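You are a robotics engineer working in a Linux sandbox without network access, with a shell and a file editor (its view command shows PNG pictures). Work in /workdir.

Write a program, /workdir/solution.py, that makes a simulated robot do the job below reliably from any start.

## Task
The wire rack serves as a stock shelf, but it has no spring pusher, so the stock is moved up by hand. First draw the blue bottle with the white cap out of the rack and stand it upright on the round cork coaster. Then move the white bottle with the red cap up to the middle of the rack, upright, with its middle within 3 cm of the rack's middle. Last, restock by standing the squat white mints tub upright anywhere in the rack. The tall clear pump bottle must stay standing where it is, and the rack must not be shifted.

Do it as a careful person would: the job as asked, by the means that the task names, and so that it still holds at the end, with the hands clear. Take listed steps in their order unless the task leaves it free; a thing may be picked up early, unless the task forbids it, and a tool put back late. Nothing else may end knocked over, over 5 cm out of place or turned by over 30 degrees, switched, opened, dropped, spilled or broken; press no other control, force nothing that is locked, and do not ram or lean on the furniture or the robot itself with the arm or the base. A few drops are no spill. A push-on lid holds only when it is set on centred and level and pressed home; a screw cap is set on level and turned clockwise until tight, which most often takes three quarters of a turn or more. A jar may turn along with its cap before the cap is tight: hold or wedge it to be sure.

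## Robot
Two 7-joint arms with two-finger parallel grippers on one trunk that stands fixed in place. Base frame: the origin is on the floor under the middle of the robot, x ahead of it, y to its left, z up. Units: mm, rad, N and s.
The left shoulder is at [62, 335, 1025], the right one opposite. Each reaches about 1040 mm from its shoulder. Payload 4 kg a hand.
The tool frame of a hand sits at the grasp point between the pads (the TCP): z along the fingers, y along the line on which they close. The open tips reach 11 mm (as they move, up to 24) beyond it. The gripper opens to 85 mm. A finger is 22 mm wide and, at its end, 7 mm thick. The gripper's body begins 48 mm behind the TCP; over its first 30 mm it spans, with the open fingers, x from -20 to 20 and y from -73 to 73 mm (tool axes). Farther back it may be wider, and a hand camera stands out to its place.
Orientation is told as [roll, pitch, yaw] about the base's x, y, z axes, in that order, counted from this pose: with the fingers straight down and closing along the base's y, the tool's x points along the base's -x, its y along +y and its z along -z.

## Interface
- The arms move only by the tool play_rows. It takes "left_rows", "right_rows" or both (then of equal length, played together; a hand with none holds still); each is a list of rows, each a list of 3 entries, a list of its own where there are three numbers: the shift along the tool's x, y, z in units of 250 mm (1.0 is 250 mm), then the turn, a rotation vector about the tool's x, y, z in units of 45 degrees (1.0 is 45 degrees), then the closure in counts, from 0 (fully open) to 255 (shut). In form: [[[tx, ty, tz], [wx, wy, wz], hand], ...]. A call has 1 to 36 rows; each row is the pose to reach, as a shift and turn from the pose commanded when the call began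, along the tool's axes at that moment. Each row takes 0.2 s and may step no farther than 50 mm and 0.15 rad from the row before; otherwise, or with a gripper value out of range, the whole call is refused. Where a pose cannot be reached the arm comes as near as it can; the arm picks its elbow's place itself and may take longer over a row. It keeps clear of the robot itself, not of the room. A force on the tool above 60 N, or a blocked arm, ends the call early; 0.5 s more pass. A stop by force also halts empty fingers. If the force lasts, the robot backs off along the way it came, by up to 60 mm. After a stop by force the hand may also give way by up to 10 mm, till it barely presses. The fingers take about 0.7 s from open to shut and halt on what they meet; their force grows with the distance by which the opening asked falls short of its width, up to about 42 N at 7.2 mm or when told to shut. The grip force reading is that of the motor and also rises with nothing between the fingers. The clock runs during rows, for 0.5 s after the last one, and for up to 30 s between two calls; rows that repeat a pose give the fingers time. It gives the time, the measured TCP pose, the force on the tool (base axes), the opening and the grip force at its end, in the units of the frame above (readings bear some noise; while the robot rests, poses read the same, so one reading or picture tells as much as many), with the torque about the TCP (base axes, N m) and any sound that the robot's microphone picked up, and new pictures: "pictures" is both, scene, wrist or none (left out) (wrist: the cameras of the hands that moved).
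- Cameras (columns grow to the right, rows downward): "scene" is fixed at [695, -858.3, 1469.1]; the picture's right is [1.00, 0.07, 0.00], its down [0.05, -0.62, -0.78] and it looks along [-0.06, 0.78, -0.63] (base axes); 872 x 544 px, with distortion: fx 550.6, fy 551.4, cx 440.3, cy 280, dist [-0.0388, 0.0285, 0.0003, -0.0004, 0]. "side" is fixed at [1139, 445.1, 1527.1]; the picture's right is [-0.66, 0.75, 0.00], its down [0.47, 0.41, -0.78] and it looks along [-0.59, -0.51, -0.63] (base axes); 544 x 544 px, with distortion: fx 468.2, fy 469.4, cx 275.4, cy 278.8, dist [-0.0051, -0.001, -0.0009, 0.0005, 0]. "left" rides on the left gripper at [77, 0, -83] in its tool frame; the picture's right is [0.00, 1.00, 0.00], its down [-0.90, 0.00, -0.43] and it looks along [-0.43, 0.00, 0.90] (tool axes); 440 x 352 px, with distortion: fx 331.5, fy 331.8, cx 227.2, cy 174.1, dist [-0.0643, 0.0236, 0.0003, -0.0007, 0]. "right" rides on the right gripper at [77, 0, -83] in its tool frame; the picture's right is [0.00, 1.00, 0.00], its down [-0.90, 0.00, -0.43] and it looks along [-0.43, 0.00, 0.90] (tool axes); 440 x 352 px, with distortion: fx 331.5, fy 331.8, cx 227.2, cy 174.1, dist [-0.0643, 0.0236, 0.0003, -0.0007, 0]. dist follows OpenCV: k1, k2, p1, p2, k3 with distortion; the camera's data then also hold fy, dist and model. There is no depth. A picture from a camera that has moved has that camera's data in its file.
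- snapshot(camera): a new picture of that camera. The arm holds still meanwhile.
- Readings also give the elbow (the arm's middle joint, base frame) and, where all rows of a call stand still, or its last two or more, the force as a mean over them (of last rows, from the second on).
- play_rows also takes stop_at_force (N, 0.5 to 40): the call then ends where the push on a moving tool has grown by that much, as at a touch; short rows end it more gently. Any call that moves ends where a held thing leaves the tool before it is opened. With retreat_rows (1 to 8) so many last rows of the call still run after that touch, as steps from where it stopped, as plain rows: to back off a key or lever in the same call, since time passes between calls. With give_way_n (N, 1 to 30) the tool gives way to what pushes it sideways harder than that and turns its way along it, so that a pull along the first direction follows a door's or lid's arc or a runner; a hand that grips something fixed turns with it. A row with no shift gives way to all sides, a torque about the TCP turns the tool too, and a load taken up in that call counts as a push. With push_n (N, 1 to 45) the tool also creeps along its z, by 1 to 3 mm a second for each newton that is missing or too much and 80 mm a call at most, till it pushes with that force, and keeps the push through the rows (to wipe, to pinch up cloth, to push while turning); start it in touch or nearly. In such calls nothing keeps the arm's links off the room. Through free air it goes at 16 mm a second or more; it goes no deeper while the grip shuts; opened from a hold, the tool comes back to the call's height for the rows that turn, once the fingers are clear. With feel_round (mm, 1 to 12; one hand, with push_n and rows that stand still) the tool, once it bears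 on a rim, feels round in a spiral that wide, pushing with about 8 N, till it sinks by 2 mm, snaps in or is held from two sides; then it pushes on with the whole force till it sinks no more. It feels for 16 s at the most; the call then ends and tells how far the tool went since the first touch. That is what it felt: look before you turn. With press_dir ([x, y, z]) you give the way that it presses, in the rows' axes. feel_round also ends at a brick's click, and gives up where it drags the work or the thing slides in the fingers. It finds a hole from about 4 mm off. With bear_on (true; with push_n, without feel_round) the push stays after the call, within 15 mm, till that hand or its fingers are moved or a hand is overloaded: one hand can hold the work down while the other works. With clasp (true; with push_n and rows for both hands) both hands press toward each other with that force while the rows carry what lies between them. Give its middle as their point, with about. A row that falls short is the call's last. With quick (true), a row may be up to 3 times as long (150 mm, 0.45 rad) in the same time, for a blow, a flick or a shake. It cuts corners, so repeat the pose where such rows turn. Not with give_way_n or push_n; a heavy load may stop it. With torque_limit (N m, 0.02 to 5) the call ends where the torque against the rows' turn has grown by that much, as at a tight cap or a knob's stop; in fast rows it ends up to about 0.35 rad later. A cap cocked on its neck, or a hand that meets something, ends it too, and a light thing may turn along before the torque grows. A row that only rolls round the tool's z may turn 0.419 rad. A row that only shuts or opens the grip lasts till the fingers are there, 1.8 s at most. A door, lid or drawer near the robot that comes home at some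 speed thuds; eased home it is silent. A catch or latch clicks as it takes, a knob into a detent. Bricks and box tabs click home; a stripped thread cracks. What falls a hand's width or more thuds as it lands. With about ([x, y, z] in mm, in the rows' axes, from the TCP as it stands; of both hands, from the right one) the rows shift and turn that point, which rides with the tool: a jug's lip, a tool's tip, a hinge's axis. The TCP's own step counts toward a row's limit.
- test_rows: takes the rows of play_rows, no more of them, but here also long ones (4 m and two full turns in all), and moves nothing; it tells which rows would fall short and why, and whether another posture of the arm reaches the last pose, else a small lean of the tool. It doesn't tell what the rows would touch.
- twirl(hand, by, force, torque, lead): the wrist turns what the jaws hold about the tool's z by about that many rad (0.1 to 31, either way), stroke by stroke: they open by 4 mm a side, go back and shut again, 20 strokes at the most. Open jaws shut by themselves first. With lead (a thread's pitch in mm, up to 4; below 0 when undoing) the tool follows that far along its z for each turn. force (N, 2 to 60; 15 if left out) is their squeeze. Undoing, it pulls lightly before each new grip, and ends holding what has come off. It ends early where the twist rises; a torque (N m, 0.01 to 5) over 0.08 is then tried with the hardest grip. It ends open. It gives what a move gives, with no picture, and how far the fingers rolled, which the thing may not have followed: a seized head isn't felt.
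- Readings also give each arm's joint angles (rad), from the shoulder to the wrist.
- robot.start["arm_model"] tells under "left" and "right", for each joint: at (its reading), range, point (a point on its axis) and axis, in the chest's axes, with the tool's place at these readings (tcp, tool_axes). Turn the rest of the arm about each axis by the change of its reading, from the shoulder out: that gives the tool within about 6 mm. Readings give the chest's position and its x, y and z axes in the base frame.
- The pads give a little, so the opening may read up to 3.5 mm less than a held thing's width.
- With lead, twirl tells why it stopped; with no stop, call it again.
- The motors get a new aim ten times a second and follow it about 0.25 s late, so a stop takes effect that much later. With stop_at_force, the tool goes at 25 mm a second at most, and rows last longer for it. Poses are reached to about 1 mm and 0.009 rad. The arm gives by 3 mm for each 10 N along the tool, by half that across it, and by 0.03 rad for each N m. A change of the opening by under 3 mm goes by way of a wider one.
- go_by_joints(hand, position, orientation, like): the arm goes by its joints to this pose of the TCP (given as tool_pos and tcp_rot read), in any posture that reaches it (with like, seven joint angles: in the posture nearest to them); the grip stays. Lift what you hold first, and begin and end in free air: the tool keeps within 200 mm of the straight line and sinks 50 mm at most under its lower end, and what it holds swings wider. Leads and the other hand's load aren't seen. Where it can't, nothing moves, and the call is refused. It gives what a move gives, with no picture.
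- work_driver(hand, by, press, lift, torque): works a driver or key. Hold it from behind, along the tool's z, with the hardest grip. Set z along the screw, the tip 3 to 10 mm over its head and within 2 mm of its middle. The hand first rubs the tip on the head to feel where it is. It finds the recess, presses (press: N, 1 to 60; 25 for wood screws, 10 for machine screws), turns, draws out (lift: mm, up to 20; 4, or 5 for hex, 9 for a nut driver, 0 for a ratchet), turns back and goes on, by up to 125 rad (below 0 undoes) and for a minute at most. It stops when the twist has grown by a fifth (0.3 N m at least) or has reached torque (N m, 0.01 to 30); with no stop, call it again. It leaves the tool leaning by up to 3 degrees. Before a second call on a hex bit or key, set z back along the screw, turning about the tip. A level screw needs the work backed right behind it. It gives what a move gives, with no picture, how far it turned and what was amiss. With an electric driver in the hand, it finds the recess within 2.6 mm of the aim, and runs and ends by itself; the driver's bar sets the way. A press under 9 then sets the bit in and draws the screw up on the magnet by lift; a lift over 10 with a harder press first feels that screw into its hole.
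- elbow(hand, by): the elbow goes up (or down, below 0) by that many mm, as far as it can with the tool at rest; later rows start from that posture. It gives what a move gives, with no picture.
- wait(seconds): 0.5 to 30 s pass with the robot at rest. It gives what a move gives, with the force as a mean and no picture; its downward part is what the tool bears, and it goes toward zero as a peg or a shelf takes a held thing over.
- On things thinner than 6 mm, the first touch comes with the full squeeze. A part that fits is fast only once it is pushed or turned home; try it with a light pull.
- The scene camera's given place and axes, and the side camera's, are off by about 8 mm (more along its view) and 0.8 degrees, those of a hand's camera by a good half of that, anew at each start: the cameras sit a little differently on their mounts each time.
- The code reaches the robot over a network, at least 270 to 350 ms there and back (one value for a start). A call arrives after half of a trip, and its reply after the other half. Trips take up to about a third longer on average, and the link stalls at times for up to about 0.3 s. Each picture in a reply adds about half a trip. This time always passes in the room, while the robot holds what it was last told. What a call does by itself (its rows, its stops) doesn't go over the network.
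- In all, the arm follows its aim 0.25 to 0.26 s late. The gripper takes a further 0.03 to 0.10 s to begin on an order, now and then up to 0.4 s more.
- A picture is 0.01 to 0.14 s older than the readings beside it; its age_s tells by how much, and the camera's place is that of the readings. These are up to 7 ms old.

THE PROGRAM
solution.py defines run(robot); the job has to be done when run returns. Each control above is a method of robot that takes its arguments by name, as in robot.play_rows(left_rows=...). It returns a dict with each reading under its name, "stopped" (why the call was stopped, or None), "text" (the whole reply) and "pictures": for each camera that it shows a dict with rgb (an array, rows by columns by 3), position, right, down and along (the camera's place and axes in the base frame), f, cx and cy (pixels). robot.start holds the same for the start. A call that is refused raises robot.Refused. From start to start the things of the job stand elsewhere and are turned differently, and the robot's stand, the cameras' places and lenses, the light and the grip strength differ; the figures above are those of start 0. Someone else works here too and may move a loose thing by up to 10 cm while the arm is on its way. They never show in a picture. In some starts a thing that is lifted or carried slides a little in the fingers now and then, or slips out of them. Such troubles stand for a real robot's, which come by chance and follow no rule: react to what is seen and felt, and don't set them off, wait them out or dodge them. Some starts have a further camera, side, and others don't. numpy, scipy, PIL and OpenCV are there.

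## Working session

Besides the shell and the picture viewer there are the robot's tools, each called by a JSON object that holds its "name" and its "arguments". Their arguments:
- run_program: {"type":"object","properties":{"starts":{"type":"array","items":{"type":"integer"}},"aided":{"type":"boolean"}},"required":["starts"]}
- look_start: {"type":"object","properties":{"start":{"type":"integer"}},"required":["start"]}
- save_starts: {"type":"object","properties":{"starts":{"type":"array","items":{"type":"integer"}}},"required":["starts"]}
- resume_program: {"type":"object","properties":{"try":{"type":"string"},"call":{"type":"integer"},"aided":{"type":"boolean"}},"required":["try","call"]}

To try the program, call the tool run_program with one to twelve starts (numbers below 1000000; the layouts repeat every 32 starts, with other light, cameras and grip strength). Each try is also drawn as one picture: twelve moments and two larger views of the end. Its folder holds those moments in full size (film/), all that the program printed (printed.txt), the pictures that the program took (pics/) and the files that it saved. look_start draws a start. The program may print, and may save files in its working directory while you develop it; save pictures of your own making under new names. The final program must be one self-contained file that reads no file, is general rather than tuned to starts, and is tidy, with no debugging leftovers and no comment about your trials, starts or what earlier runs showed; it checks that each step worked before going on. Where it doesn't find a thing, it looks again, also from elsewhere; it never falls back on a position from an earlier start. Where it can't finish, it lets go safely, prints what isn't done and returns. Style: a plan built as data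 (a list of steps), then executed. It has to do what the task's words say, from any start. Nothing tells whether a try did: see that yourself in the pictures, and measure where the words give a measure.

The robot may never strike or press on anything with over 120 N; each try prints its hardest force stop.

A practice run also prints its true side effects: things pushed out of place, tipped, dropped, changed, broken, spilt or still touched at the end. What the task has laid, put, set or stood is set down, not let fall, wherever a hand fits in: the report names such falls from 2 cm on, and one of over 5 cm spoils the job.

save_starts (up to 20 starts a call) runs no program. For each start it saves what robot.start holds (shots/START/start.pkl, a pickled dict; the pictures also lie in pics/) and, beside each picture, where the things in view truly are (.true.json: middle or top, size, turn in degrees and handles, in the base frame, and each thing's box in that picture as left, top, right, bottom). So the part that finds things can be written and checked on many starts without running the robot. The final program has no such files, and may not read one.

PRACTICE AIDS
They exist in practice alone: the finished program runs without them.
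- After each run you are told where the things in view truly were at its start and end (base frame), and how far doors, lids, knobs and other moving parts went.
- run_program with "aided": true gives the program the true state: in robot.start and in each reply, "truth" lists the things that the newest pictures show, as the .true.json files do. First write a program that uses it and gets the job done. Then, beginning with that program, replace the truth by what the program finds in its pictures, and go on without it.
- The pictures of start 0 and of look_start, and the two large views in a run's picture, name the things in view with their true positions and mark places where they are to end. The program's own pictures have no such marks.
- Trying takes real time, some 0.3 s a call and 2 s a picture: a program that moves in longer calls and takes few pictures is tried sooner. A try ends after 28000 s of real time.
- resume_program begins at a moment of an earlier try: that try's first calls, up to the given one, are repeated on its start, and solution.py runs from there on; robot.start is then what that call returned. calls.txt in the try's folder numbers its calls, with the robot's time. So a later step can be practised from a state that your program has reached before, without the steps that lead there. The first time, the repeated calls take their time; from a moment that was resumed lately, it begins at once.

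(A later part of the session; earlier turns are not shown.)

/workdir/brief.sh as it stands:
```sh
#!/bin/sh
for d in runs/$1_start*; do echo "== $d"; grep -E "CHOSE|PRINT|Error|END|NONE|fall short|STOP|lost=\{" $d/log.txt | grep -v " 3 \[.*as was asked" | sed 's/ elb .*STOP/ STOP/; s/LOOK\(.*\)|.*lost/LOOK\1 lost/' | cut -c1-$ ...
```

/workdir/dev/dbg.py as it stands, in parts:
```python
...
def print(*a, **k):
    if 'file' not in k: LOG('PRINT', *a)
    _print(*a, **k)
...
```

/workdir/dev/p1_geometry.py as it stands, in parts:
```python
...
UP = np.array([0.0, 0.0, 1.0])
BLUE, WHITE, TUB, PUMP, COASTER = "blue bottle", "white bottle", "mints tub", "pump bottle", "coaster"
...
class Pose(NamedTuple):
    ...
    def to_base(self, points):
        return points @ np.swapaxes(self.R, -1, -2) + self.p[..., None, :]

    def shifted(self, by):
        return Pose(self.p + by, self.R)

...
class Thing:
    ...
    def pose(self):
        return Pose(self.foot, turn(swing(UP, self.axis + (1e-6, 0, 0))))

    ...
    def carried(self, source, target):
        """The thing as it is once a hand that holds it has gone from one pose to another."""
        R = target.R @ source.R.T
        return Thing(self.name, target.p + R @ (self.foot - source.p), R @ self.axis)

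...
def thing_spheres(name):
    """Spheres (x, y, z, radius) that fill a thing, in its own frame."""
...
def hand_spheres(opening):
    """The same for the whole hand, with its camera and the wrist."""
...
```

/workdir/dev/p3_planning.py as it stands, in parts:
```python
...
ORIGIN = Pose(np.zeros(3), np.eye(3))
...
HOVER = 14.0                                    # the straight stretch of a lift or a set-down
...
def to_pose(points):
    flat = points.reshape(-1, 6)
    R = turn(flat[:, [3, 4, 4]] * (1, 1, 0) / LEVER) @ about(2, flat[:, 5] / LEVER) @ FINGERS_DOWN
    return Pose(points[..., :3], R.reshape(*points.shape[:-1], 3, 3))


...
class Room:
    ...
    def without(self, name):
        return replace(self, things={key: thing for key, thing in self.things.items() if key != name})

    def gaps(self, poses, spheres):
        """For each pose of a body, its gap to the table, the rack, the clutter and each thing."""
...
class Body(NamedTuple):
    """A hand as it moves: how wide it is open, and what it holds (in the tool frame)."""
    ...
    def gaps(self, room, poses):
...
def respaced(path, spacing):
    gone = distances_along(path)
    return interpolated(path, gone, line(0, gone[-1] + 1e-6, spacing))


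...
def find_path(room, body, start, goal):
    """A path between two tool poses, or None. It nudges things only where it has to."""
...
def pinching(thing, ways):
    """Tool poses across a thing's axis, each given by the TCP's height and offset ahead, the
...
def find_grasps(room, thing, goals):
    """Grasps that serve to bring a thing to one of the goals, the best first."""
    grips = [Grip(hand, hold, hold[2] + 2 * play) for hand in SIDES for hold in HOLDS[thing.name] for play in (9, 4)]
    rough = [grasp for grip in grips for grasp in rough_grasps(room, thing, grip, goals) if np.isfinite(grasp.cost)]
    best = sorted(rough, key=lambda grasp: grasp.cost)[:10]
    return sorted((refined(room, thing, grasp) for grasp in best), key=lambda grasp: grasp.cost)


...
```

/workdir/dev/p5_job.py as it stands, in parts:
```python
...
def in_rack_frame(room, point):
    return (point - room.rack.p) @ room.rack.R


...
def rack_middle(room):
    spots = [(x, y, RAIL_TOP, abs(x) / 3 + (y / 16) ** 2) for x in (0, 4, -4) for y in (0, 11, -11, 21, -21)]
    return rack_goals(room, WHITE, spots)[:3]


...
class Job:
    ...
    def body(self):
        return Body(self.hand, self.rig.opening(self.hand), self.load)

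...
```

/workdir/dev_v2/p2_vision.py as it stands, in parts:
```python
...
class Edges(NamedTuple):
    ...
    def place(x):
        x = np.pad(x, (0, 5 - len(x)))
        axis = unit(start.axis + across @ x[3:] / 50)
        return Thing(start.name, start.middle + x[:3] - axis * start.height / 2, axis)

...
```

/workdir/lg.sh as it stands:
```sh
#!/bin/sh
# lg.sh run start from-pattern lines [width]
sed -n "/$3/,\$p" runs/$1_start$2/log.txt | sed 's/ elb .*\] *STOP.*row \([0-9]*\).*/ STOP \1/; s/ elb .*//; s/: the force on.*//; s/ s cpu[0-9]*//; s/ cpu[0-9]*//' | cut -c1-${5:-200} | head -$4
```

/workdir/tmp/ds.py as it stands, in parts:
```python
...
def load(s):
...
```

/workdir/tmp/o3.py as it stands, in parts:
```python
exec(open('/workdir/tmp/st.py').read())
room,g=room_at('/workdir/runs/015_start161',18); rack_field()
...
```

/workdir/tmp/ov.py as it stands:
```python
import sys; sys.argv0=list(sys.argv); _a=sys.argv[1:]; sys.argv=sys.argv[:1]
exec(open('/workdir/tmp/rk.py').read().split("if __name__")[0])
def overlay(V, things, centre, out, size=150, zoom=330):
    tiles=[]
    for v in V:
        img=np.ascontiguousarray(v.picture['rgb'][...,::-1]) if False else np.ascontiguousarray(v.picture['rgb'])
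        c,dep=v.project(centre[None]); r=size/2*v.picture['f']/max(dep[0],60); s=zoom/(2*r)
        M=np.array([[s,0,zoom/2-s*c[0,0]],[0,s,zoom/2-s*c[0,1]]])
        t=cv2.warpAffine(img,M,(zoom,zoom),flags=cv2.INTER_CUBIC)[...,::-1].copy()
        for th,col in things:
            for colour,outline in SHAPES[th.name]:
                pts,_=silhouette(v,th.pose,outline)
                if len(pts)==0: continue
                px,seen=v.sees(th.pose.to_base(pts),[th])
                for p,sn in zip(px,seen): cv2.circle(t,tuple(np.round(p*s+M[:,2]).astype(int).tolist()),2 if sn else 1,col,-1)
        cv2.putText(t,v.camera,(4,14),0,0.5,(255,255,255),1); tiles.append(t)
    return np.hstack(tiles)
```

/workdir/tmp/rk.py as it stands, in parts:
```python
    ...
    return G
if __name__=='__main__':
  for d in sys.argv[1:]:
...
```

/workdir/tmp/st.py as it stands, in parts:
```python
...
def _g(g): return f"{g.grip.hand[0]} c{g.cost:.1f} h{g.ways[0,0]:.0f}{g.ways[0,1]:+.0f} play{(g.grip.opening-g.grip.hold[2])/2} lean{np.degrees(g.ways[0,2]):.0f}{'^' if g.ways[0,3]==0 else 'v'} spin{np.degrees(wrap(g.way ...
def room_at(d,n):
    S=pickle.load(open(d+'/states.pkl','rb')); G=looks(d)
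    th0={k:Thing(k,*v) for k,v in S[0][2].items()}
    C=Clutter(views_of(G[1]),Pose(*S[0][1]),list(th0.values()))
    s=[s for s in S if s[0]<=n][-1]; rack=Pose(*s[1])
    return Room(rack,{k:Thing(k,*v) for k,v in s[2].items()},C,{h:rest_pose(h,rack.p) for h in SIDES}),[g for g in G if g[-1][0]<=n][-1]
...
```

{"name": "run_program", "arguments": {"starts": [320,352,331,346,337,384], "aided": true}}

```text
start 320: the program ran to its end; ended at 313 s after 124 calls; force stops 0; side effects: none; picture: runs/018_start320/film.png
truly, at the start (base frame, mm): hand lotion bottle middle [702.0, -214.0, 825.0], turned -90.0 degrees; coaster top [633.0, 227.0, 774.0], turned 82.0 degrees; lens cleaner bottle middle [890.0, -242.0, 827.0], turned -91.0 degrees; wire rack top [767.0, -156.0, 778.0], turned -90.0 degrees; mints tub middle [720.0, -449.0, 794.0], turned -90.0 degrees; hand gel bottle middle [827.0, -233.0, 848.0], turned -92.0 degrees; hand lotion cap middle [702.0, -214.0, 892.0], turned -90.0 degrees; coaster middle [633.0, 227.0, 771.0], turned 82.0 degrees; gel pump middle [827.0, -226.0, 961.0], slid to -0.0 (shut 0.0, open 14.0); wire rack middle [767.0, -156.0, 823.0], turned -91.0 degrees; gel pump collar middle [827.0, -233.0, 860.0], turned -92.0 degrees
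truly, at the end (base frame, mm): hand lotion bottle middle [631.0, 229.0, 831.0], turned -92.0 degrees; coaster top [633.0, 227.0, 774.0], turned 82.0 degrees; lens cleaner bottle middle [768.0, -154.0, 836.0], turned -107.0 degrees; wire rack top [767.0, -156.0, 778.0], turned -90.0 degrees; mints tub middle [769.0, -59.0, 804.0], turned -88.0 degrees; hand gel bottle middle [826.0, -233.0, 848.0], turned -93.0 degrees; hand lotion cap middle [631.0, 229.0, 898.0], turned -92.0 degrees; gel pump middle [827.0, -226.0, 961.0], slid to -0.0 (shut 0.0, open 14.0); gel pump collar middle [826.0, -233.0, 860.0], turned -93.0 degrees
truly, parts that move: gel pump slides from 0 (shut) to 14 (open) mm: -0 at the start, -0 to -0 on the way, -0 at the end

start 352: the program ran to its end; ended at 328 s after 124 calls; force stops 0; side effects: none; picture: runs/018_start352/film.png
truly, at the start (base frame, mm): hand lotion bottle middle [702.0, -214.0, 825.0], turned -90.0 degrees; coaster top [633.0, 227.0, 774.0], turned 82.0 degrees; lens cleaner bottle middle [890.0, -242.0, 827.0], turned -91.0 degrees; wire rack top [767.0, -155.0, 778.0], turned -90.0 degrees; mints tub middle [720.0, -449.0, 794.0], turned -90.0 degrees; hand gel bottle middle [827.0, -233.0, 848.0], turned -92.0 degrees; coaster middle [633.0, 227.0, 771.0], turned 82.0 degrees; hand lotion cap middle [702.0, -214.0, 892.0], turned -90.0 degrees
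truly, at the end (base frame, mm): hand lotion bottle middle [634.0, 227.0, 831.0], turned -91.0 degrees; coaster top [633.0, 227.0, 774.0], turned 82.0 degrees; lens cleaner bottle middle [768.0, -154.0, 836.0], turned -126.0 degrees; wire rack top [767.0, -155.0, 778.0], turned -90.0 degrees; mints tub middle [770.0, -58.0, 804.0], turned -90.0 degrees; hand gel bottle middle [826.0, -233.0, 848.0], turned -92.0 degrees; hand lotion cap middle [634.0, 227.0, 898.0], turned -91.0 degrees; gel pump middle [827.0, -226.0, 961.0], slid to -0.0 (shut 0.0, open 14.0); gel pump collar middle [826.0, -233.0, 860.0], turned -92.0 degrees
truly, parts that move: gel pump slides from 0 (shut) to 14 (open) mm: -0 at the start, -0 to -0 on the way, -0 at the end

start 331: the program ran to its end; ended at 279 s after 124 calls; force stops 0; side effects: none; picture: runs/018_start331/film.png
truly, at the start (base frame, mm): hand lotion bottle middle [702.0, -263.0, 825.0], turned -90.0 degrees; coaster top [821.0, 212.0, 774.0], turned 27.0 degrees; lens cleaner bottle middle [890.0, -291.0, 827.0], turned -91.0 degrees; wire rack top [767.0, -204.0, 778.0], turned -90.0 degrees; mints tub middle [720.0, -498.0, 794.0], turned -90.0 degrees; hand gel bottle middle [822.0, -276.0, 848.0], turned -107.0 degrees; hand lotion cap middle [702.0, -263.0, 892.0], turned -90.0 degrees
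truly, at the end (base frame, mm): hand lotion bottle middle [820.0, 212.0, 831.0], turned -91.0 degrees; coaster top [821.0, 212.0, 774.0], turned 27.0 degrees; lens cleaner bottle middle [767.0, -204.0, 836.0], turned -110.0 degrees; wire rack top [767.0, -204.0, 778.0], turned -90.0 degrees; mints tub middle [769.0, -108.0, 804.0], turned -91.0 degrees; hand gel bottle middle [820.0, -276.0, 848.0], turned -108.0 degrees; gel pump middle [822.0, -268.0, 961.0], slid to -0.0 (shut 0.0, open 14.0); gel pump collar middle [820.0, -276.0, 860.0], turned -108.0 degrees; lens cleaner cap middle [767.0, -204.0, 902.0], turned -110.0 degrees
truly, parts that move: gel pump slides from 0 (shut) to 14 (open) mm: -0 at the start, -0 to -0 on the way, -0 at the end; latch of network plug A turns from 0 (shut) to 4 (open) degrees: -0 at the start, -0 to -0 on the way, -0 at the end

start 346: the program ran to its end; ended at 300 s after 124 calls; force stops 0; side effects: none; picture: runs/018_start346/film.png
truly, at the start (base frame, mm): hand lotion bottle middle [702.0, -270.0, 825.0], turned -90.0 degrees; coaster top [641.0, 296.0, 774.0], turned -65.0 degrees; lens cleaner bottle middle [890.0, -278.0, 827.0], turned -91.0 degrees; wire rack top [767.0, -191.0, 778.0], turned -90.0 degrees; mints tub middle [720.0, -485.0, 794.0], turned -90.0 degrees; hand gel bottle middle [822.0, -263.0, 848.0], turned -107.0 degrees; hand lotion cap middle [702.0, -270.0, 892.0], turned -90.0 degrees; coaster middle [641.0, 296.0, 771.0], turned -65.0 degrees
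truly, at the end (base frame, mm): hand lotion bottle middle [640.0, 295.0, 831.0], turned -90.0 degrees; coaster top [641.0, 296.0, 774.0], turned -65.0 degrees; lens cleaner bottle middle [766.0, -191.0, 836.0], turned -102.0 degrees; wire rack top [767.0, -191.0, 778.0], turned -90.0 degrees; mints tub middle [769.0, -95.0, 804.0], turned -90.0 degrees; hand gel bottle middle [822.0, -263.0, 848.0], turned -107.0 degrees; hand lotion cap middle [640.0, 295.0, 898.0], turned -90.0 degrees; gel pump middle [824.0, -255.0, 961.0], slid to -0.0 (shut 0.0, open 14.0); gel pump collar middle [822.0, -263.0, 860.0], turned -107.0 degrees; lens cleaner cap middle [766.0, -191.0, 902.0], turned -102.0 degrees; coaster middle [641.0, 296.0, 771.0], turned -65.0 degrees
truly, parts that move: gel pump slides from 0 (shut) to 14 (open) mm: -0 at the start, -0 to -0 on the way, -0 at the end

start 337: the program ran to its end; ended at 303 s after 123 calls; force stops 0; side effects: none; picture: runs/018_start337/film.png
truly, at the start (base frame, mm): hand lotion bottle middle [752.0, -263.0, 825.0], turned -90.0 degrees; coaster top [781.0, 173.0, 774.0], turned 94.0 degrees; lens cleaner bottle middle [940.0, -291.0, 827.0], turned -91.0 degrees; wire rack top [817.0, -205.0, 778.0], turned -90.0 degrees; mints tub middle [770.0, -498.0, 794.0], turned -90.0 degrees; hand gel bottle middle [876.0, -283.0, 848.0], turned -96.0 degrees; hand lotion cap middle [752.0, -263.0, 892.0], turned -90.0 degrees; coaster middle [781.0, 173.0, 771.0], turned 94.0 degrees
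truly, at the end (base frame, mm): hand lotion bottle middle [780.0, 172.0, 831.0], turned -88.0 degrees; coaster top [781.0, 173.0, 774.0], turned 94.0 degrees; lens cleaner bottle middle [818.0, -205.0, 836.0], turned -102.0 degrees; wire rack top [818.0, -205.0, 778.0], turned -90.0 degrees; mints tub middle [819.0, -108.0, 804.0], turned -88.0 degrees; hand gel bottle middle [876.0, -282.0, 848.0], turned -94.0 degrees; gel pump middle [877.0, -274.0, 961.0], slid to -0.0 (shut 0.0, open 14.0)
truly, parts that move: gel pump slides from 0 (shut) to 14 (open) mm: -0 at the start, -0 to -0 on the way, -0 at the end

start 384: the program ran to its end; ended at 312 s after 124 calls; force stops 0; side effects: hand gel tipped; hand gel was pushed out of place; picture: runs/018_start384/film.png
truly, at the start (base frame, mm): hand lotion bottle middle [702.0, -214.0, 825.0], turned -90.0 degrees; coaster top [633.0, 227.0, 774.0], turned 82.0 degrees; lens cleaner bottle middle [890.0, -242.0, 827.0], turned -91.0 degrees; wire rack top [767.0, -155.0, 778.0], turned -90.0 degrees; mints tub middle [720.0, -449.0, 794.0], turned -90.0 degrees; hand gel bottle middle [827.0, -233.0, 848.0], turned -92.0 degrees; hand lotion cap middle [702.0, -214.0, 892.0], turned -90.0 degrees; mints cap middle [720.0, -449.0, 820.0], turned -90.0 degrees; coaster middle [633.0, 227.0, 771.0], turned 82.0 degrees; gel pump middle [827.0, -226.0, 961.0], slid to -0.0 (shut 0.0, open 14.0); wire rack middle [767.0, -155.0, 823.0], turned -91.0 degrees; gel pump collar middle [827.0, -233.0, 860.0], turned -92.0 degrees
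truly, at the end (base frame, mm): hand lotion bottle middle [632.0, 230.0, 831.0], turned -90.0 degrees; coaster top [633.0, 227.0, 774.0], turned 82.0 degrees; lens cleaner bottle middle [766.0, -154.0, 836.0], turned -106.0 degrees; wire rack top [767.0, -155.0, 778.0], turned -90.0 degrees; mints tub middle [769.0, -59.0, 804.0], turned -89.0 degrees; hand gel bottle middle [710.0, -203.0, 808.0], turned 25.0 degrees; hand lotion cap middle [632.0, 230.0, 898.0], turned -90.0 degrees
truly, parts that move: gel pump slides from 0 (shut) to 14 (open) mm: -0 at the start, -0 to -0 on the way, -0 at the end
```

```bash
cd /workdir && ./brief.sh 018 200 8; ./lg.sh 018 384 "CHOSE white" 40 330
```

```text
== runs/018_start320
[19 52s cpu31] CHOSE blue bottle r c1.7 h125-1 play9.0 lean43^ spin[3.8 3.9] goal[631.1 227.1 774. ] 9.8s
[54 139s cpu71] CHOSE white bottle r c20.9 h150+5 play9.0 lean24^ spin[-27.  -46.1] goal[ 766.5 -167.2  778. ] 25.0s
[90 240s cpu102] CHOSE mints tub r c2.6 h53-4 play9.0 lean14^ spin[48.8 51.2] goal[769.  -60.2 778. ] 9.9s
[124 310s cpu118] END
== runs/018_start331
[19 48s cpu25] CHOSE blue bottle l c1.8 h128-2 play9.0 lean47^ spin[-17.5 -17.6] goal[821.3 211.  774. ] 10.3s
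[54 132s cpu50] CHOSE white bottle r c7.9 h149-3 play9.0 lean22^ spin[-21.5 -42.2] goal[ 767.5 -205.2  778. ] 10.7s
[90 210s cpu75] CHOSE mints tub r c2.5 h55+2 play9.0 lean15^ spin[50.9 50.9] goal[ 769.9 -109.1  778. ] 9.8s
[124 276s cpu90] END
== runs/018_start337
[19 50s cpu31] CHOSE blue bottle r c1.8 h127-1 play9.0 lean45^ spin[15.9 16.2] goal[779.6 173.5 774. ] 9.7s
[54 135s cpu72] CHOSE white bottle r c22.2 h144+6 play9.0 lean29^ spin[ -9.5 -17.2] goal[ 816.7 -214.8  778. ] 26.1s
[89 232s cpu106] CHOSE mints tub r c2.7 h54+1 play9.0 lean20^ spin[48.5 50.3] goal[ 819.4 -108.2  778. ] 11.1s
[123 300s cpu122] END
== runs/018_start346
[19 56s cpu27] CHOSE blue bottle l c1.8 h126-1 play9.0 lean45^ spin[-21.4 -22.3] goal[640.7 296.1 774. ] 8.9s
[54 144s cpu54] CHOSE white bottle r c6.4 h147-0 play9.0 lean20^ spin[ 3.6 -7.5] goal[ 766.4 -202.2  778. ] 13.4s
[90 225s cpu80] CHOSE mints tub r c2.5 h55+2 play9.0 lean16^ spin[51.3 51.9] goal[769.  -95.2 778. ] 10.9s
[124 297s cpu97] END
== runs/018_start352
[19 57s cpu32] CHOSE blue bottle r c1.7 h125-1 play9.0 lean43^ spin[3.8 3.9] goal[630.9 226.8 774. ] 8.9s
[54 147s cpu73] CHOSE white bottle r c10.4 h148+2 play4.0 lean21^ spin[ -7.4 -44.5] goal[ 766.  -155.7  778. ] 27.5s
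[90 252s cpu107] CHOSE mints tub r c2.5 h54+1 play9.0 lean17^ spin[50.8 50.7] goal[768.3 -59.7 778. ] 12.7s
[124 325s cpu122] END
== runs/018_start384
[19 56s cpu28] CHOSE blue bottle r c1.7 h125-1 play9.0 lean43^ spin[3.8 3.9] goal[632.  228.9 774. ] 9.3s
[54 138s cpu67] CHOSE white bottle r c23.4 h136+11 play9.0 lean26v spin[-29.3 -43.7] goal[ 766.9 -155.1  778. ] 25.7s
[90 241s cpu103] CHOSE mints tub r c2.5 h54+2 play9.0 lean17^ spin[50.  51.1] goal[769.1 -59.  778. ] 12.4s
[124 310s cpu118] END
[54 138s] CHOSE white bottle r c23.4 h136+11 play9.0 lean26v spin[-29.3 -43.7] goal[ 766.9 -155.1  778. ] 25.7s
[55 170s]    play r 2  [540.0, -420.1, 1189.8] F [0.8, 0.5, -0.3] op 55.2
[56 176s]    play r 23  [891.4, -265.9, 952.0] F [1.2, -0.7, -1.2] op 55.2
[60 176s] LOOK 1.8s R[ 766.6 -155.1]-1.4/0.74 bl0.61/2.0 wh0.74/1.2 pu0.65/1.9 mi0.56/2.9 co0.5/1.7 | blue[632 231   4]t0 err[-0.5  1.3 -1.1]/0 whit[ 892 -244    0]t3 err[-0.7 -1.3 -1.5]/-1 pump[ 827 -233    0]t0 err[ 0.1 -0.3  0. ]/0 mint[ 720 -449    0]t0 err[-0.2 -0.4  0. ]/0 coas[632 229   0]t0 err[-1.   1.9  0. ]/0 lost=
[60 176s]   path L71 c1217 top953 min-2.9 0.7s ends 24.0 -2.9
[61 181s]    play r 1  [892.2, -262.0, 947.6] F [0.6, -0.2, -0.5] op 55.2
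[62 185s]    play r 14 5 [893.3, -247.0, 904.4] F [0.4, -0.9, 0.6] op 55.2
[63 187s]    play r 2  [893.2, -247.0, 904.8] F [0.6, -0.4, -0.1] op 36.3
[63 187s]   place 0.1 [ 773.2 -162.1  914.4]
[63 187s]   path L254 cinf top952 min-15.7 8.9s ends -3.4 13.5
[64 204s]    play r 36 5 [840.6, -163.3, 944.0] F [0.2, -0.8, -0.4] op 36.3
[65 206s]    play r 3 5 [834.5, -154.3, 948.5] F [0.0, -0.4, -0.5] op 36.3
[66 207s]    play r 4  [799.2, -147.5, 948.7] F [0.9, 0.2, -0.7] op 36.3
[70 207s]   found ('pump bottle', array([ 750.3, -271.9,  810.3])) 0.74 1.2s
[70 207s] LOOK 5.0s R[ 766.5 -155.2]-1.4/0.65 WH0.75/2.1 wh0.77/2.9 H2.1 bl0.62/1.9 pu0.03/37.9 mi0.78/4.7 co0.49/1.5 pu0.74/0.1 | blue[632 231   4]t0 err[-0.5  1.3 -1.1]/0 whit[ 808 -138   46]t7 err[-0.3 -0.8 -0.6]/-1 pump[ 750 -272   42]t93 err[-0.5 -0.2 -1.9]/-1 mint[ 720 -449    0]t0 err[-0.2 -0.4  0. ]/0 coas[632 229   0]t0
[70 207s]   place 0.4 [ 772.1 -161.7  912.7]
[70 207s]   path L55 c120 top950 min13.5 0.8s ends 35.4 13.5
[71 217s]    play r 5  [770.8, -161.1, 926.3] F [-0.5, 0.0, -0.4] op 36.3
[72 221s]    play r 15 3 [771.3, -161.0, 913.6] F [-0.5, 0.0, 1.4] op 36.3 STOP 13
[76 221s] LOOK 1.9s R[ 766.5 -155.2]-1.4/0.61 WH0.73/0.8 wh0.74/1.4 H0.8 bl0.61/2.0 pu0.73/0.8 mi0.78/4.3 co0.49/1.5 | blue[632 231   4]t0 err[-0.5  1.3 -1.1]/0 whit[ 765 -156   10]t0 err[ 0.5 -1.2 -0.4]/-1 pump[ 750 -272   42]t93 err[-0.5 -0.2 -1.9]/-1 mint[ 720 -449    0]t0 err[-0.2 -0.4  0. ]/0 coas[632 229   0]t0 err[-1.   1
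[77 226s]    play r 2  [771.4, -161.0, 913.6] F [-0.1, 0.6, -1.3] op 55.7
[81 226s] LOOK 1.6s R[ 766.5 -155.2]-1.4/0.61 bl0.61/1.9 wh0.75/1.0 pu0.73/1.0 mi0.79/4.7 co0.49/1.5 | blue[632 231   4]t0 err[-0.5  1.3 -1.1]/0 whit[ 765 -156   10]t0 err[-0.5 -1.2 -0.4]/0 pump[ 750 -272   42]t93 err[-0.5 -0.2 -1.9]/-1 mint[ 720 -449    0]t0 err[-0.2 -0.4  0. ]/0 coas[632 229   0]t0 err[-1.   1.9  0. ]/0 lost=
[81 226s]   path L625 c715 top1190 min9.0 1.0s ends 9.0 60.0
[82 232s]    play r 3 5 [781.7, -174.5, 925.6] F [-0.6, 0.0, 0.4] op 55.7
[83 238s]    play r 23  [537.9, -419.1, 1188.3] F [-0.5, 0.8, 0.1] op 55.7
[84 239s]    play r 2  [538.2, -418.9, 1188.2] F [-0.4, -0.4, -0.2] op 85.5
[85 241s]    go_b r 0  [540.3, -420.2, 1190.5] F [0.9, -0.2, 0.2] op 85.5
[89 241s] LOOK 1.8s R[ 766.7 -155. ]-1.4/0.63 bl0.66/1.3 wh0.81/2.4 pu0.74/2.8 mi0.78/1.7 co0.45/1.5 | blue[632 231   4]t0 err[-0.5  1.3 -1.1]/0 whit[ 765 -156   10]t0 err[-0.5 -1.2 -0.4]/0 pump[ 750 -272   42]t93 err[-0.5 -0.2 -1.9]/-1 mint[ 720 -449    0]t0 err[-0.2 -0.4  0. ]/0 coas[632 229   0]t0 err[-1.   1.9  0. ]/0 lost=
[89 241s]   grasps [ 2.5  2.7  3.3  3.9  4.8  5.2  5.6  5.8 14.7 14.8] 7.8s
[89 241s]   path L449 c574 top1190 min8.8 1.4s ends 60.0 9.0
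[89 241s]   path L604 c946 top987 min-0.8 2.9s ends -0.8 13.5
[90 241s]    test every row is in reach
[90 241s] CHOSE mints tub r c2.5 h54+2 play9.0 lean17^ spin[50.  51.1] goal[769.1 -59.  778. ] 12.4s
[91 258s]    play r 2  [540.1, -420.1, 1190.3] F [-0.2, 0.5, 0.0] op 69.4
[92 262s]    play r 12  [709.1, -454.4, 888.0] F [-0.3, -0.3, -0.7] op 69.4
[96 262s] LOOK 1.7s R[ 766.5 -155.2]-1.4/0.64 bl0.62/1.7 wh0.8/2.2 pu0.74/0.8 mi0.82/3.8 co0.49/1.6 | blue[632 231   4]t0 err[-0.5  1.3 -1.1]/0 whit[ 765 -156   10]t0 err[-0.5 -1.2 -0.4]/0 pump[ 750 -272   42]t93 err[-0.5 -0.2 -1.9]/-1 mint[ 720 -449    0]t0 err[-0.2 -0.4  0. ]/0 coas[632 229   0]t0 err[-1.   1.9  0. ]/0 lost=
[96 262s]   path L69 c189 top889 min8.8 1.0s ends 43.3 9.0
[97 268s]    play r 2  [714.9, -453.0, 865.6] F [0.2, -0.3, 0.8] op 69.4
[98 270s]    play r 7 5 [721.6, -448.0, 820.4] F [0.3, 0.5, -0.2] op 69.4
[99 272s]    play r 2  [722.4, -448.3, 821.7] F [-0.7, 0.4, 2.4] op 51.1
```

View /workdir/runs/018_start384/film.png

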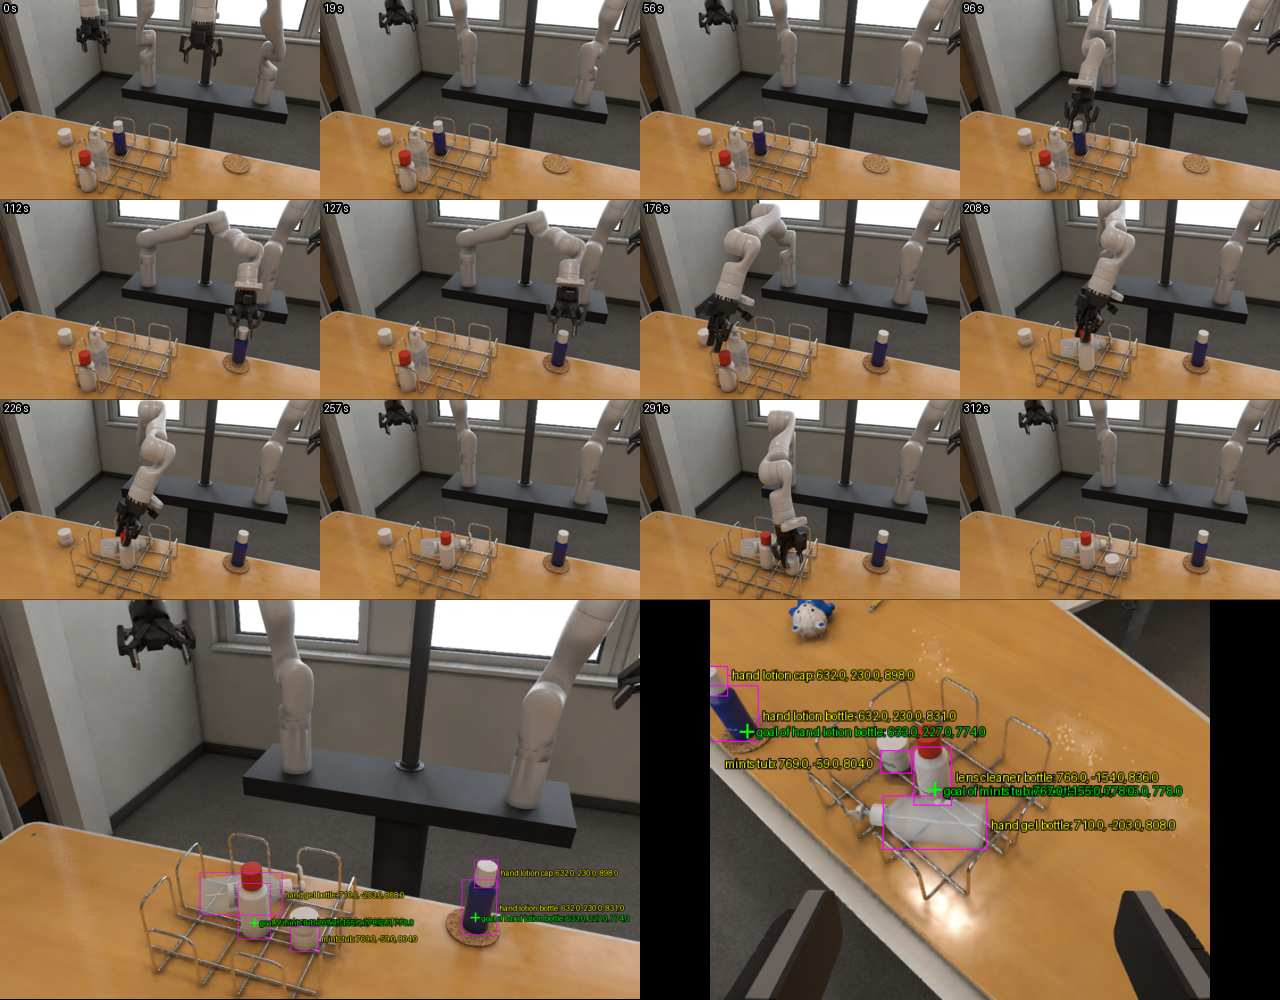

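```bash
cd /workdir && cat tmp/st.py; sed -n 60,68p runs/018_start384/calls.txt | cut -c1-400; ls runs/018_start384 runs/018_start384/film; for s in 320 352 331 346 337; do ./lg.sh 018 $s "CHOSE white" 16 130 | grep -E "CHOSE|path|play"; done
```

```text
import sys; _a=sys.argv[1:]
exec(open('/workdir/tmp/ov.py').read())
exec(open('/workdir/dev/p5_job.py').read())
def _g(g): return f"{g.grip.hand[0]} c{g.cost:.1f} h{g.ways[0,0]:.0f}{g.ways[0,1]:+.0f} play{(g.grip.opening-g.grip.hold[2])/2} lean{np.degrees(g.ways[0,2]):.0f}{'^' if g.ways[0,3]==0 else 'v'} spin{np.degrees(wrap(g.ways[:,4]))} goal{g.goal.thing.foot}{'R' if g.goal.regrip else ''}"
def room_at(d,n):
    S=pickle.load(open(d+'/states.pkl','rb')); G=looks(d)
    th0={k:Thing(k,*v) for k,v in S[0][2].items()}
    C=Clutter(views_of(G[1]),Pose(*S[0][1]),list(th0.values()))
    s=[s for s in S if s[0]<=n][-1]; rack=Pose(*s[1])
    return Room(rack,{k:Thing(k,*v) for k,v in s[2].items()},C,{h:rest_pose(h,rack.p) for h in SIDES}),[g for g in G if g[-1][0]<=n][-1]
class FakeRig:
    def __init__(s,room): s.aims=room.hands
    def reaches(s,*a): return True
def choose(room,step):
    job=Job.__new__(Job); job.room=room; job.rig=FakeRig(room); job.regrips=Counter(); job.lost=set(); t=time.time()
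    try: g,p=job.choose(step); print(_g(g),round(time.time()-t)); return g
    except Trouble as e: print(e,round(time.time()-t))
60 177.8 s snapshot
61 181.4 s play_rows
62 185.3 s play_rows
63 187.0 s play_rows
64 204.3 s play_rows
65 205.7 s play_rows
66 207.4 s play_rows
67 207.7 s snapshot
68 208.3 s snapshot
runs/018_start384:
calls.txt
film
film.png
log.txt
looks.pkl
pics
printed.txt
solution.py
states.pkl

runs/018_start384/film:
00_0s.png
01_19s.png
02_56s.png
03_96s.png
04_112s.png
05_127s.png
06_176s.png
07_208s.png
08_226s.png
09_257s.png
10_291s.png
11_312s.png
[54 139s] CHOSE white bottle r c20.9 h150+5 play9.0 lean24^ spin[-27.  -46.1] goal[ 766.5 -167.2  778. ] 25.0s
[55 171s]    play r 2  [540.4, -420.0, 1190.1] F [-0.1, -0.5, 0.5] op 55.1
[56 175s]    play r 18  [882.6, -263.0, 974.6] F [-0.3, 1.1, 0.5] op 55.1
[60 175s]   path L70 c710 top973 min-0.7 1.0s ends 34.7 -0.7
[61 182s]    play r 2  [887.4, -253.3, 953.5] F [0.1, -1.0, 0.5] op 55.1
[62 185s]    play r 10 5 [888.6, -246.2, 918.1] F [0.0, 0.2, 0.7] op 55.1
[63 186s]    play r 2  [888.4, -246.2, 918.5] F [-0.6, 0.6, 0.7] op 36.2
[63 186s]   path L572 cinf top1110 min-14.2 7.3s ends -2.2 13.5
[64 203s]    play r 36 5 [857.2, -265.5, 1028.2] F [0.0, 0.4, 1.0] op 36.2
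[65 205s]    play r 7 5 [865.0, -267.2, 1052.4] F [-1.0, 0.9, 1.0] op 36.2
[66 209s]    play r 12  [740.7, -175.9, 986.4] F [0.3, -0.7, 0.3] op 36.2
[70 209s]   path L57 c96 top985 min13.5 0.6s ends 48.5 13.5
[54 147s] CHOSE white bottle r c10.4 h148+2 play4.0 lean21^ spin[ -7.4 -44.5] goal[ 766.  -155.7  778. ] 27.5s
[55 181s]    play r 2  [540.3, -420.4, 1190.1] F [-0.4, 0.1, -0.9] op 44.9
[56 185s]    play r 16  [870.9, -244.3, 977.7] F [0.1, -0.2, 0.2] op 44.9
[60 185s]   path L72 c605 top979 min1.6 1.1s ends 26.2 1.6
[61 193s]    play r 2  [881.7, -246.9, 953.0] F [0.2, 0.3, -0.6] op 44.9
[62 196s]    play r 10 5 [884.4, -243.2, 914.8] F [0.5, 0.3, 0.8] op 44.9
[63 198s]    play r 2  [884.2, -243.2, 916.1] F [-0.7, 0.2, 2.2] op 36.2
[63 198s]   path L541 cinf top1078 min-15.0 7.2s ends -1.9 13.5
[64 214s]    play r 36 5 [852.7, -281.4, 1019.5] F [0.0, -0.9, 0.0] op 36.2
[65 216s]    play r 2 5 [852.8, -281.7, 1029.4] F [-0.1, 0.0, -0.3] op 36.2
[66 219s]    play r 12  [740.6, -173.5, 980.9] F [0.7, -0.1, -1.0] op 36.2
[70 219s]   path L57 c99 top981 min13.5 0.6s ends 46.5 13.5
[54 132s] CHOSE white bottle r c7.9 h149-3 play9.0 lean22^ spin[-21.5 -42.2] goal[ 767.5 -205.2  778. ] 10.7s
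[55 149s]    play r 2  [541.0, -420.4, 1189.6] F [0.2, -0.3, 1.5] op 55.1
[56 153s]    play r 17  [875.6, -304.4, 974.1] F [0.7, 0.9, 0.7] op 55.1
[60 153s]   path L69 c385 top976 min2.0 0.6s ends 33.8 2.0
[61 159s]    play r 2  [880.4, -298.2, 953.2] F [0.6, 0.4, 0.2] op 55.1
[62 162s]    play r 8 5 [883.2, -291.4, 916.6] F [0.3, -0.2, 0.0] op 55.1
[63 163s]    play r 2  [883.2, -291.9, 916.9] F [0.3, 0.1, 0.6] op 36.6
[63 163s]   path L521 cinf top1078 min-13.5 2.4s ends -1.5 13.5
[64 174s]    play r 36 5 [854.1, -332.9, 1025.0] F [-0.3, -0.6, -0.9] op 36.6
[65 175s]    play r 1 5 [855.2, -334.9, 1031.2] F [1.0, -0.5, -0.5] op 36.6
[66 178s]    play r 11  [740.1, -220.3, 982.1] F [0.4, -0.5, -0.7] op 36.6
[70 178s]   path L57 c96 top982 min13.5 0.7s ends 41.1 13.5
[54 144s] CHOSE white bottle r c6.4 h147-0 play9.0 lean20^ spin[ 3.6 -7.5] goal[ 766.4 -202.2  778. ] 13.4s
[55 165s]    play r 2  [539.9, -419.9, 1188.9] F [0.0, -0.8, 0.4] op 55.3
[56 169s]    play r 15  [885.2, -279.3, 976.3] F [0.2, -0.2, -0.1] op 55.3
[60 169s]   path L70 c387 top975 min3.8 0.9s ends 29.7 3.8
[61 175s]    play r 2  [888.0, -277.5, 953.1] F [0.3, 0.2, -0.2] op 55.3
[62 178s]    play r 8 5 [884.5, -277.6, 914.3] F [-0.3, 0.3, -0.8] op 55.3
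[63 180s]    play r 2  [884.3, -277.4, 914.0] F [-0.6, 0.2, 0.6] op 36.3
[63 180s]   path L501 cinf top1074 min-13.5 2.6s ends -0.2 13.5
[64 191s]    play r 36 5 [849.1, -315.9, 1019.0] F [-0.2, 0.3, -0.3] op 36.3
[65 192s]    play r 1 5 [850.1, -317.3, 1025.6] F [0.2, -0.2, -0.6] op 36.3
[66 195s]    play r 11  [740.0, -205.4, 980.7] F [-0.2, -0.3, 0.2] op 36.3
[70 195s]   path L55 c95 top981 min13.5 0.5s ends 43.5 13.5
[54 135s] CHOSE white bottle r c22.2 h144+6 play9.0 lean29^ spin[ -9.5 -17.2] goal[ 816.7 -214.8  778. ] 26.1s
[55 167s]    play r 2  [539.9, -420.4, 1190.4] F [0.7, 0.0, 0.9] op 55.0
[56 171s]    play r 17  [937.5, -299.2, 969.7] F [0.0, 1.4, -0.2] op 55.0
[60 171s]   path L69 c1244 top971 min-4.0 1.0s ends 28.0 -4.0
[61 178s]    play r 2  [940.1, -296.4, 950.9] F [-0.6, -0.6, -1.5] op 55.0
[62 181s]    play r 11 5 [938.9, -290.7, 916.7] F [1.1, -0.5, 3.0] op 55.0
[63 183s]    play r 2  [939.1, -289.8, 916.7] F [-3.1, -0.5, 3.4] op 36.0
[63 183s]   path L277 cinf top992 min-15.0 10.0s ends -4.5 13.5
[64 201s]    play r 35 5 [906.6, -221.3, 985.7] F [0.2, -1.1, -0.3] op 36.0
[65 203s]    play r 6  [848.2, -184.4, 974.9] F [0.5, 0.0, -0.6] op 36.0
[69 203s]   path L59 c105 top976 min13.5 0.6s ends 32.5 13.5
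[70 209s]    play r 5  [819.7, -205.7, 935.9] F [0.0, 1.0, -0.6] op 36.0
```

```bash
cd /workdir && head -c 600 tmp/ov.py; grep -n "def wrap" tmp/*.py; sed -i '2a def wrap(angle): return (angle + np.pi) % (2 * np.pi) - np.pi' tmp/st.py
cat > tmp/jam.py <<'E'
exec(open('/workdir/tmp/st.py').read())
np.set_printoptions(linewidth=200,suppress=True,precision=1)
def profile(room,body,path,step=8):
    pts=respaced(path,step); P=to_pose(pts); r=room.without(body.load.name); names=list(r.things)
    h=r.gaps(P,hand_spheres(round(body.opening))); sp=thing_spheres(body.load.name)
    l=r.gaps(P,np.c_[body.load.pose.to_base(sp[:,:3]),sp[:,3]]); k=3+names.index(PUMP)
    n=22
    print('  hand-pump',np.round(h[:n,k]).astype(int)); print('  load-pump',np.round(l[:n,k]).astype(int)); print('  load-rack',np.round(l[:n,1]).astype(int)); print('  hand-rack',np.round(h[:n,1]).astype(int))
    print('  lift     ',np.round(pts[:n,2]-pts[0,2]).astype(int))
if __name__=='__main__':
  for d in _a:
    room,_=room_at('runs/'+d,53); th=room.things[WHITE]
    print(d,'white',in_rack_frame(room,th.foot),th.axis@room.rack.R*100,'pump',in_rack_frame(room,room.things[PUMP].foot),room.things[PUMP].spout)
    gs=find_grasps(room,th,rack_middle(room))
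    for g in gs[:3]: print(' ',_g(g))
    g=gs[0]; pick,place=pinching(th,g.ways[0]),pinching(g.goal.thing,g.ways[1]); body=Body(g.grip.hand,g.grip.hold[2],th.carried(pick,ORIGIN))
    p=find_path(room,body,pick,place.shifted(HOVER*UP))
    profile(room,body,p)
E
python tmp/jam.py 018_start384 018_start320 018_start337 018_start331 018_start346
```

```text
import sys; sys.argv0=list(sys.argv); _a=sys.argv[1:]; sys.argv=sys.argv[:1]
exec(open('/workdir/tmp/rk.py').read().split("if __name__")[0])
def overlay(V, things, centre, out, size=150, zoom=330):
    tiles=[]
    for v in V:
        img=np.ascontiguousarray(v.picture['rgb'][...,::-1]) if False else np.ascontiguousarray(v.picture['rgb'])
        c,dep=v.project(centre[None]); r=size/2*v.picture['f']/max(dep[0],60); s=zoom/(2*r)
        M=np.array([[s,0,zoom/2-s*c[0,0]],[0,s,zoom/2-s*c[0,1]]])
        t=cv2.warpAffine(img,M,(zoom,zoom),flags=cv2.INTER_CUBIC)[...,::-1].copy()
        for th,col018_start384 white [127.6 -86.3   0.1] [-5.5  1.5 99.8] pump [ 62.  -76.9   0. ] [ 0. 35. -0.]
  r c8.1 h148+2 play9.0 lean22^ spin[ -8.9 -48.1] goal[ 766.9 -155.1  778. ]
  r c10.9 h147+1 play4.0 lean21^ spin[ -2.8 -48.3] goal[ 766.6 -166.1  778. ]
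  r c11.8 h148+3 play9.0 lean22^ spin[-17.1 -57.2] goal[ 767.1 -144.1  778. ]
  hand-pump [  2  -4  -8 -14  -8  -3  -1   0   2   3   4   7  12  18  24  27  31  34  38  44  50  55]
  load-pump [  1  -2  -4  -7  -9 -12 -14 -13 -12 -12 -11  -9  -7  -3  -2   0   1   2   6  12  18  24]
  load-rack [ 1  1  1  1  0  4  6  6  6  7  8  8  9 10 10 10  9  8  8  9 12 16]
  hand-rack [18 21 24 27 33 41 49 54 59 60 60 60 60 60 60 60 60 60 60 60 60 60]
  lift      [  0   1   1   2   9  16  23  29  35  40  44  49  55  61  68  76  83  90  97 103 109 116]
018_start320 white [128.  -85.4  -0. ] [-5.7  1.  99.8] pump [ 62.  -76.8   0. ] [ 0. 35. -0.]
  r c8.3 h148+2 play9.0 lean22^ spin[-10.8 -49.9] goal[ 766.7 -156.2  778. ]
  r c9.5 h149+3 play9.0 lean23^ spin[-15.1 -46.4] goal[ 766.5 -167.2  778. ]
  r c10.2 h147+2 play4.0 lean21^ spin[ -4.2 -48.1] goal[ 766.7 -156.2  778. ]
  hand-pump [  1  -5  -8 -14 -10  -3  -1   0   3   5   6  11  16  20  23  26  31  35  41  47  53  59]
  load-pump [  2  -1  -4  -7  -8 -12 -14 -13 -12 -13 -12 -11 -10  -8  -6  -3   0   4   9  15  22  25]
  load-rack [ 1  2  2  2  0  4  6  6  6  7  7  8  9  8  8  9  9  8 10 11 15 18]
  hand-rack [18 20 23 26 33 41 48 53 58 60 60 60 60 60 60 60 60 60 60 60 60 60]
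  lift      [  0   1   1   2   8  16  23  28  34  41  48  55  62  69  75  82  89  96 103 109 116 122]
018_start337 white [129.5 -84.    0.8] [-7.2 -0.  99.7] pump [ 61.8 -76.6   0. ] [ 0. 35. -0.]
  r c21.3 h145+6 play9.0 lean28^ spin[ -8.5 -12.7] goal[ 816.9 -203.8  778. ]
  r c24.0 h144+6 play4.0 lean28^ spin[-9.  -4.1] goal[ 816.9 -203.8  778. ]
  r c26.1 h135+9 play9.0 lean29^ spin[ -7.1 -29.5] goal[ 817.2 -192.8  778. ]
  hand-pump [ -4 -10 -14 -15 -15  -8  -6  -2  -3  -2   0   3   9  15  21  26  32  37  44  50  56  60]
  load-pump [  2  -1  -4  -7  -8 -11 -14 -13 -13 -12 -12 -12 -10  -7  -5  -2   1   5  10  14  19  23]
  load-rack [ 1  3  3  3  2  4  5  6  6  6  6  8  8  8 10 11  9  7  9 11 15 19]
  hand-rack [14 17 21 24 30 38 45 50 56 60 59 60 60 60 60 60 60 60 60 60 60 60]
  lift      [  0   1   1   2   9  16  23  29  35  41  47  53  60  66  73  80  87  93 100 107 114 121]
018_start331 white [128.6 -84.8   0.5] [-6.3  0.5 99.8] pump [ 57.2 -70.    0. ] [12.  32.9 -0. ]
  r c8.3 h150-0 play9.0 lean23^ spin[-27.5 -47.6] goal[ 767.5 -205.2  778. ]
  r c8.9 h149+0 play9.0 lean23^ spin[-28.3 -33.3] goal[ 767.3 -216.2  778. ]
  r c9.3 h149+1 play9.0 lean24^ spin[-28.2 -51.1] goal[ 767.8 -194.2  778. ]
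  hand-pump [  2  -2  -6 -12  -8  -1   2   6   9  10  12  14  18  23  30  35  39  42  47  52  57  60]
  load-pump [ 8  5  2  0 -1 -5 -8 -8 -8 -7 -6 -3 -1  0  3  4  6  8 11 16 20 24]
  load-rack [ 1  2  2  2  1  4  6  7  8  9  8  9 10 12 12 11 10 10 10 11 13 17]
  hand-rack [19 22 25 28 34 42 49 54 60 60 60 60 60 60 60 60 60 60 60 60 60 60]
  lift      [  0   0   1   1   8  15  22  28  34  40  46  51  57  64  71  79  86  92  98 104 111 118]
018_start346 white [128.8 -84.8   1. ] [-6.3  0.6 99.8] pump [ 57.5 -70.2   0. ] [ 6.1 34.5 -0. ]
  r c6.0 h146+0 play9.0 lean20^ spin[5.6 3. ] goal[ 766.9 -180.2  778. ]
  r c6.5 h148+0 play9.0 lean21^ spin[ 3.  -7.6] goal[ 766.4 -202.2  778. ]
  r c6.9 h149-2 play9.0 lean21^ spin[-13.2  -6.5] goal[ 766.7 -191.2  778. ]
  hand-pump [  4  -2  -8 -12 -10 -10  -8  -6  -5  -4   1   8  14  17  19  23  27  31  35  40  46  50]
  load-pump [ 8  5  2  0 -2 -5 -8 -8 -8 -8 -7 -6 -2  0  3  6  9 11 14 18 22 25]
  load-rack [ 1  2  2  2  1  4  5  6  7  8  9  8  8  8  9  8  7  8 10 13 17 21]
  hand-rack [19 21 24 27 33 41 49 55 60 60 60 60 60 60 60 60 60 60 60 60 60 60]
  lift      [  0   0   1   1   8  15  22  29  35  42  49  55  61  68  74  81  88  95 102 109 116 122]
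```

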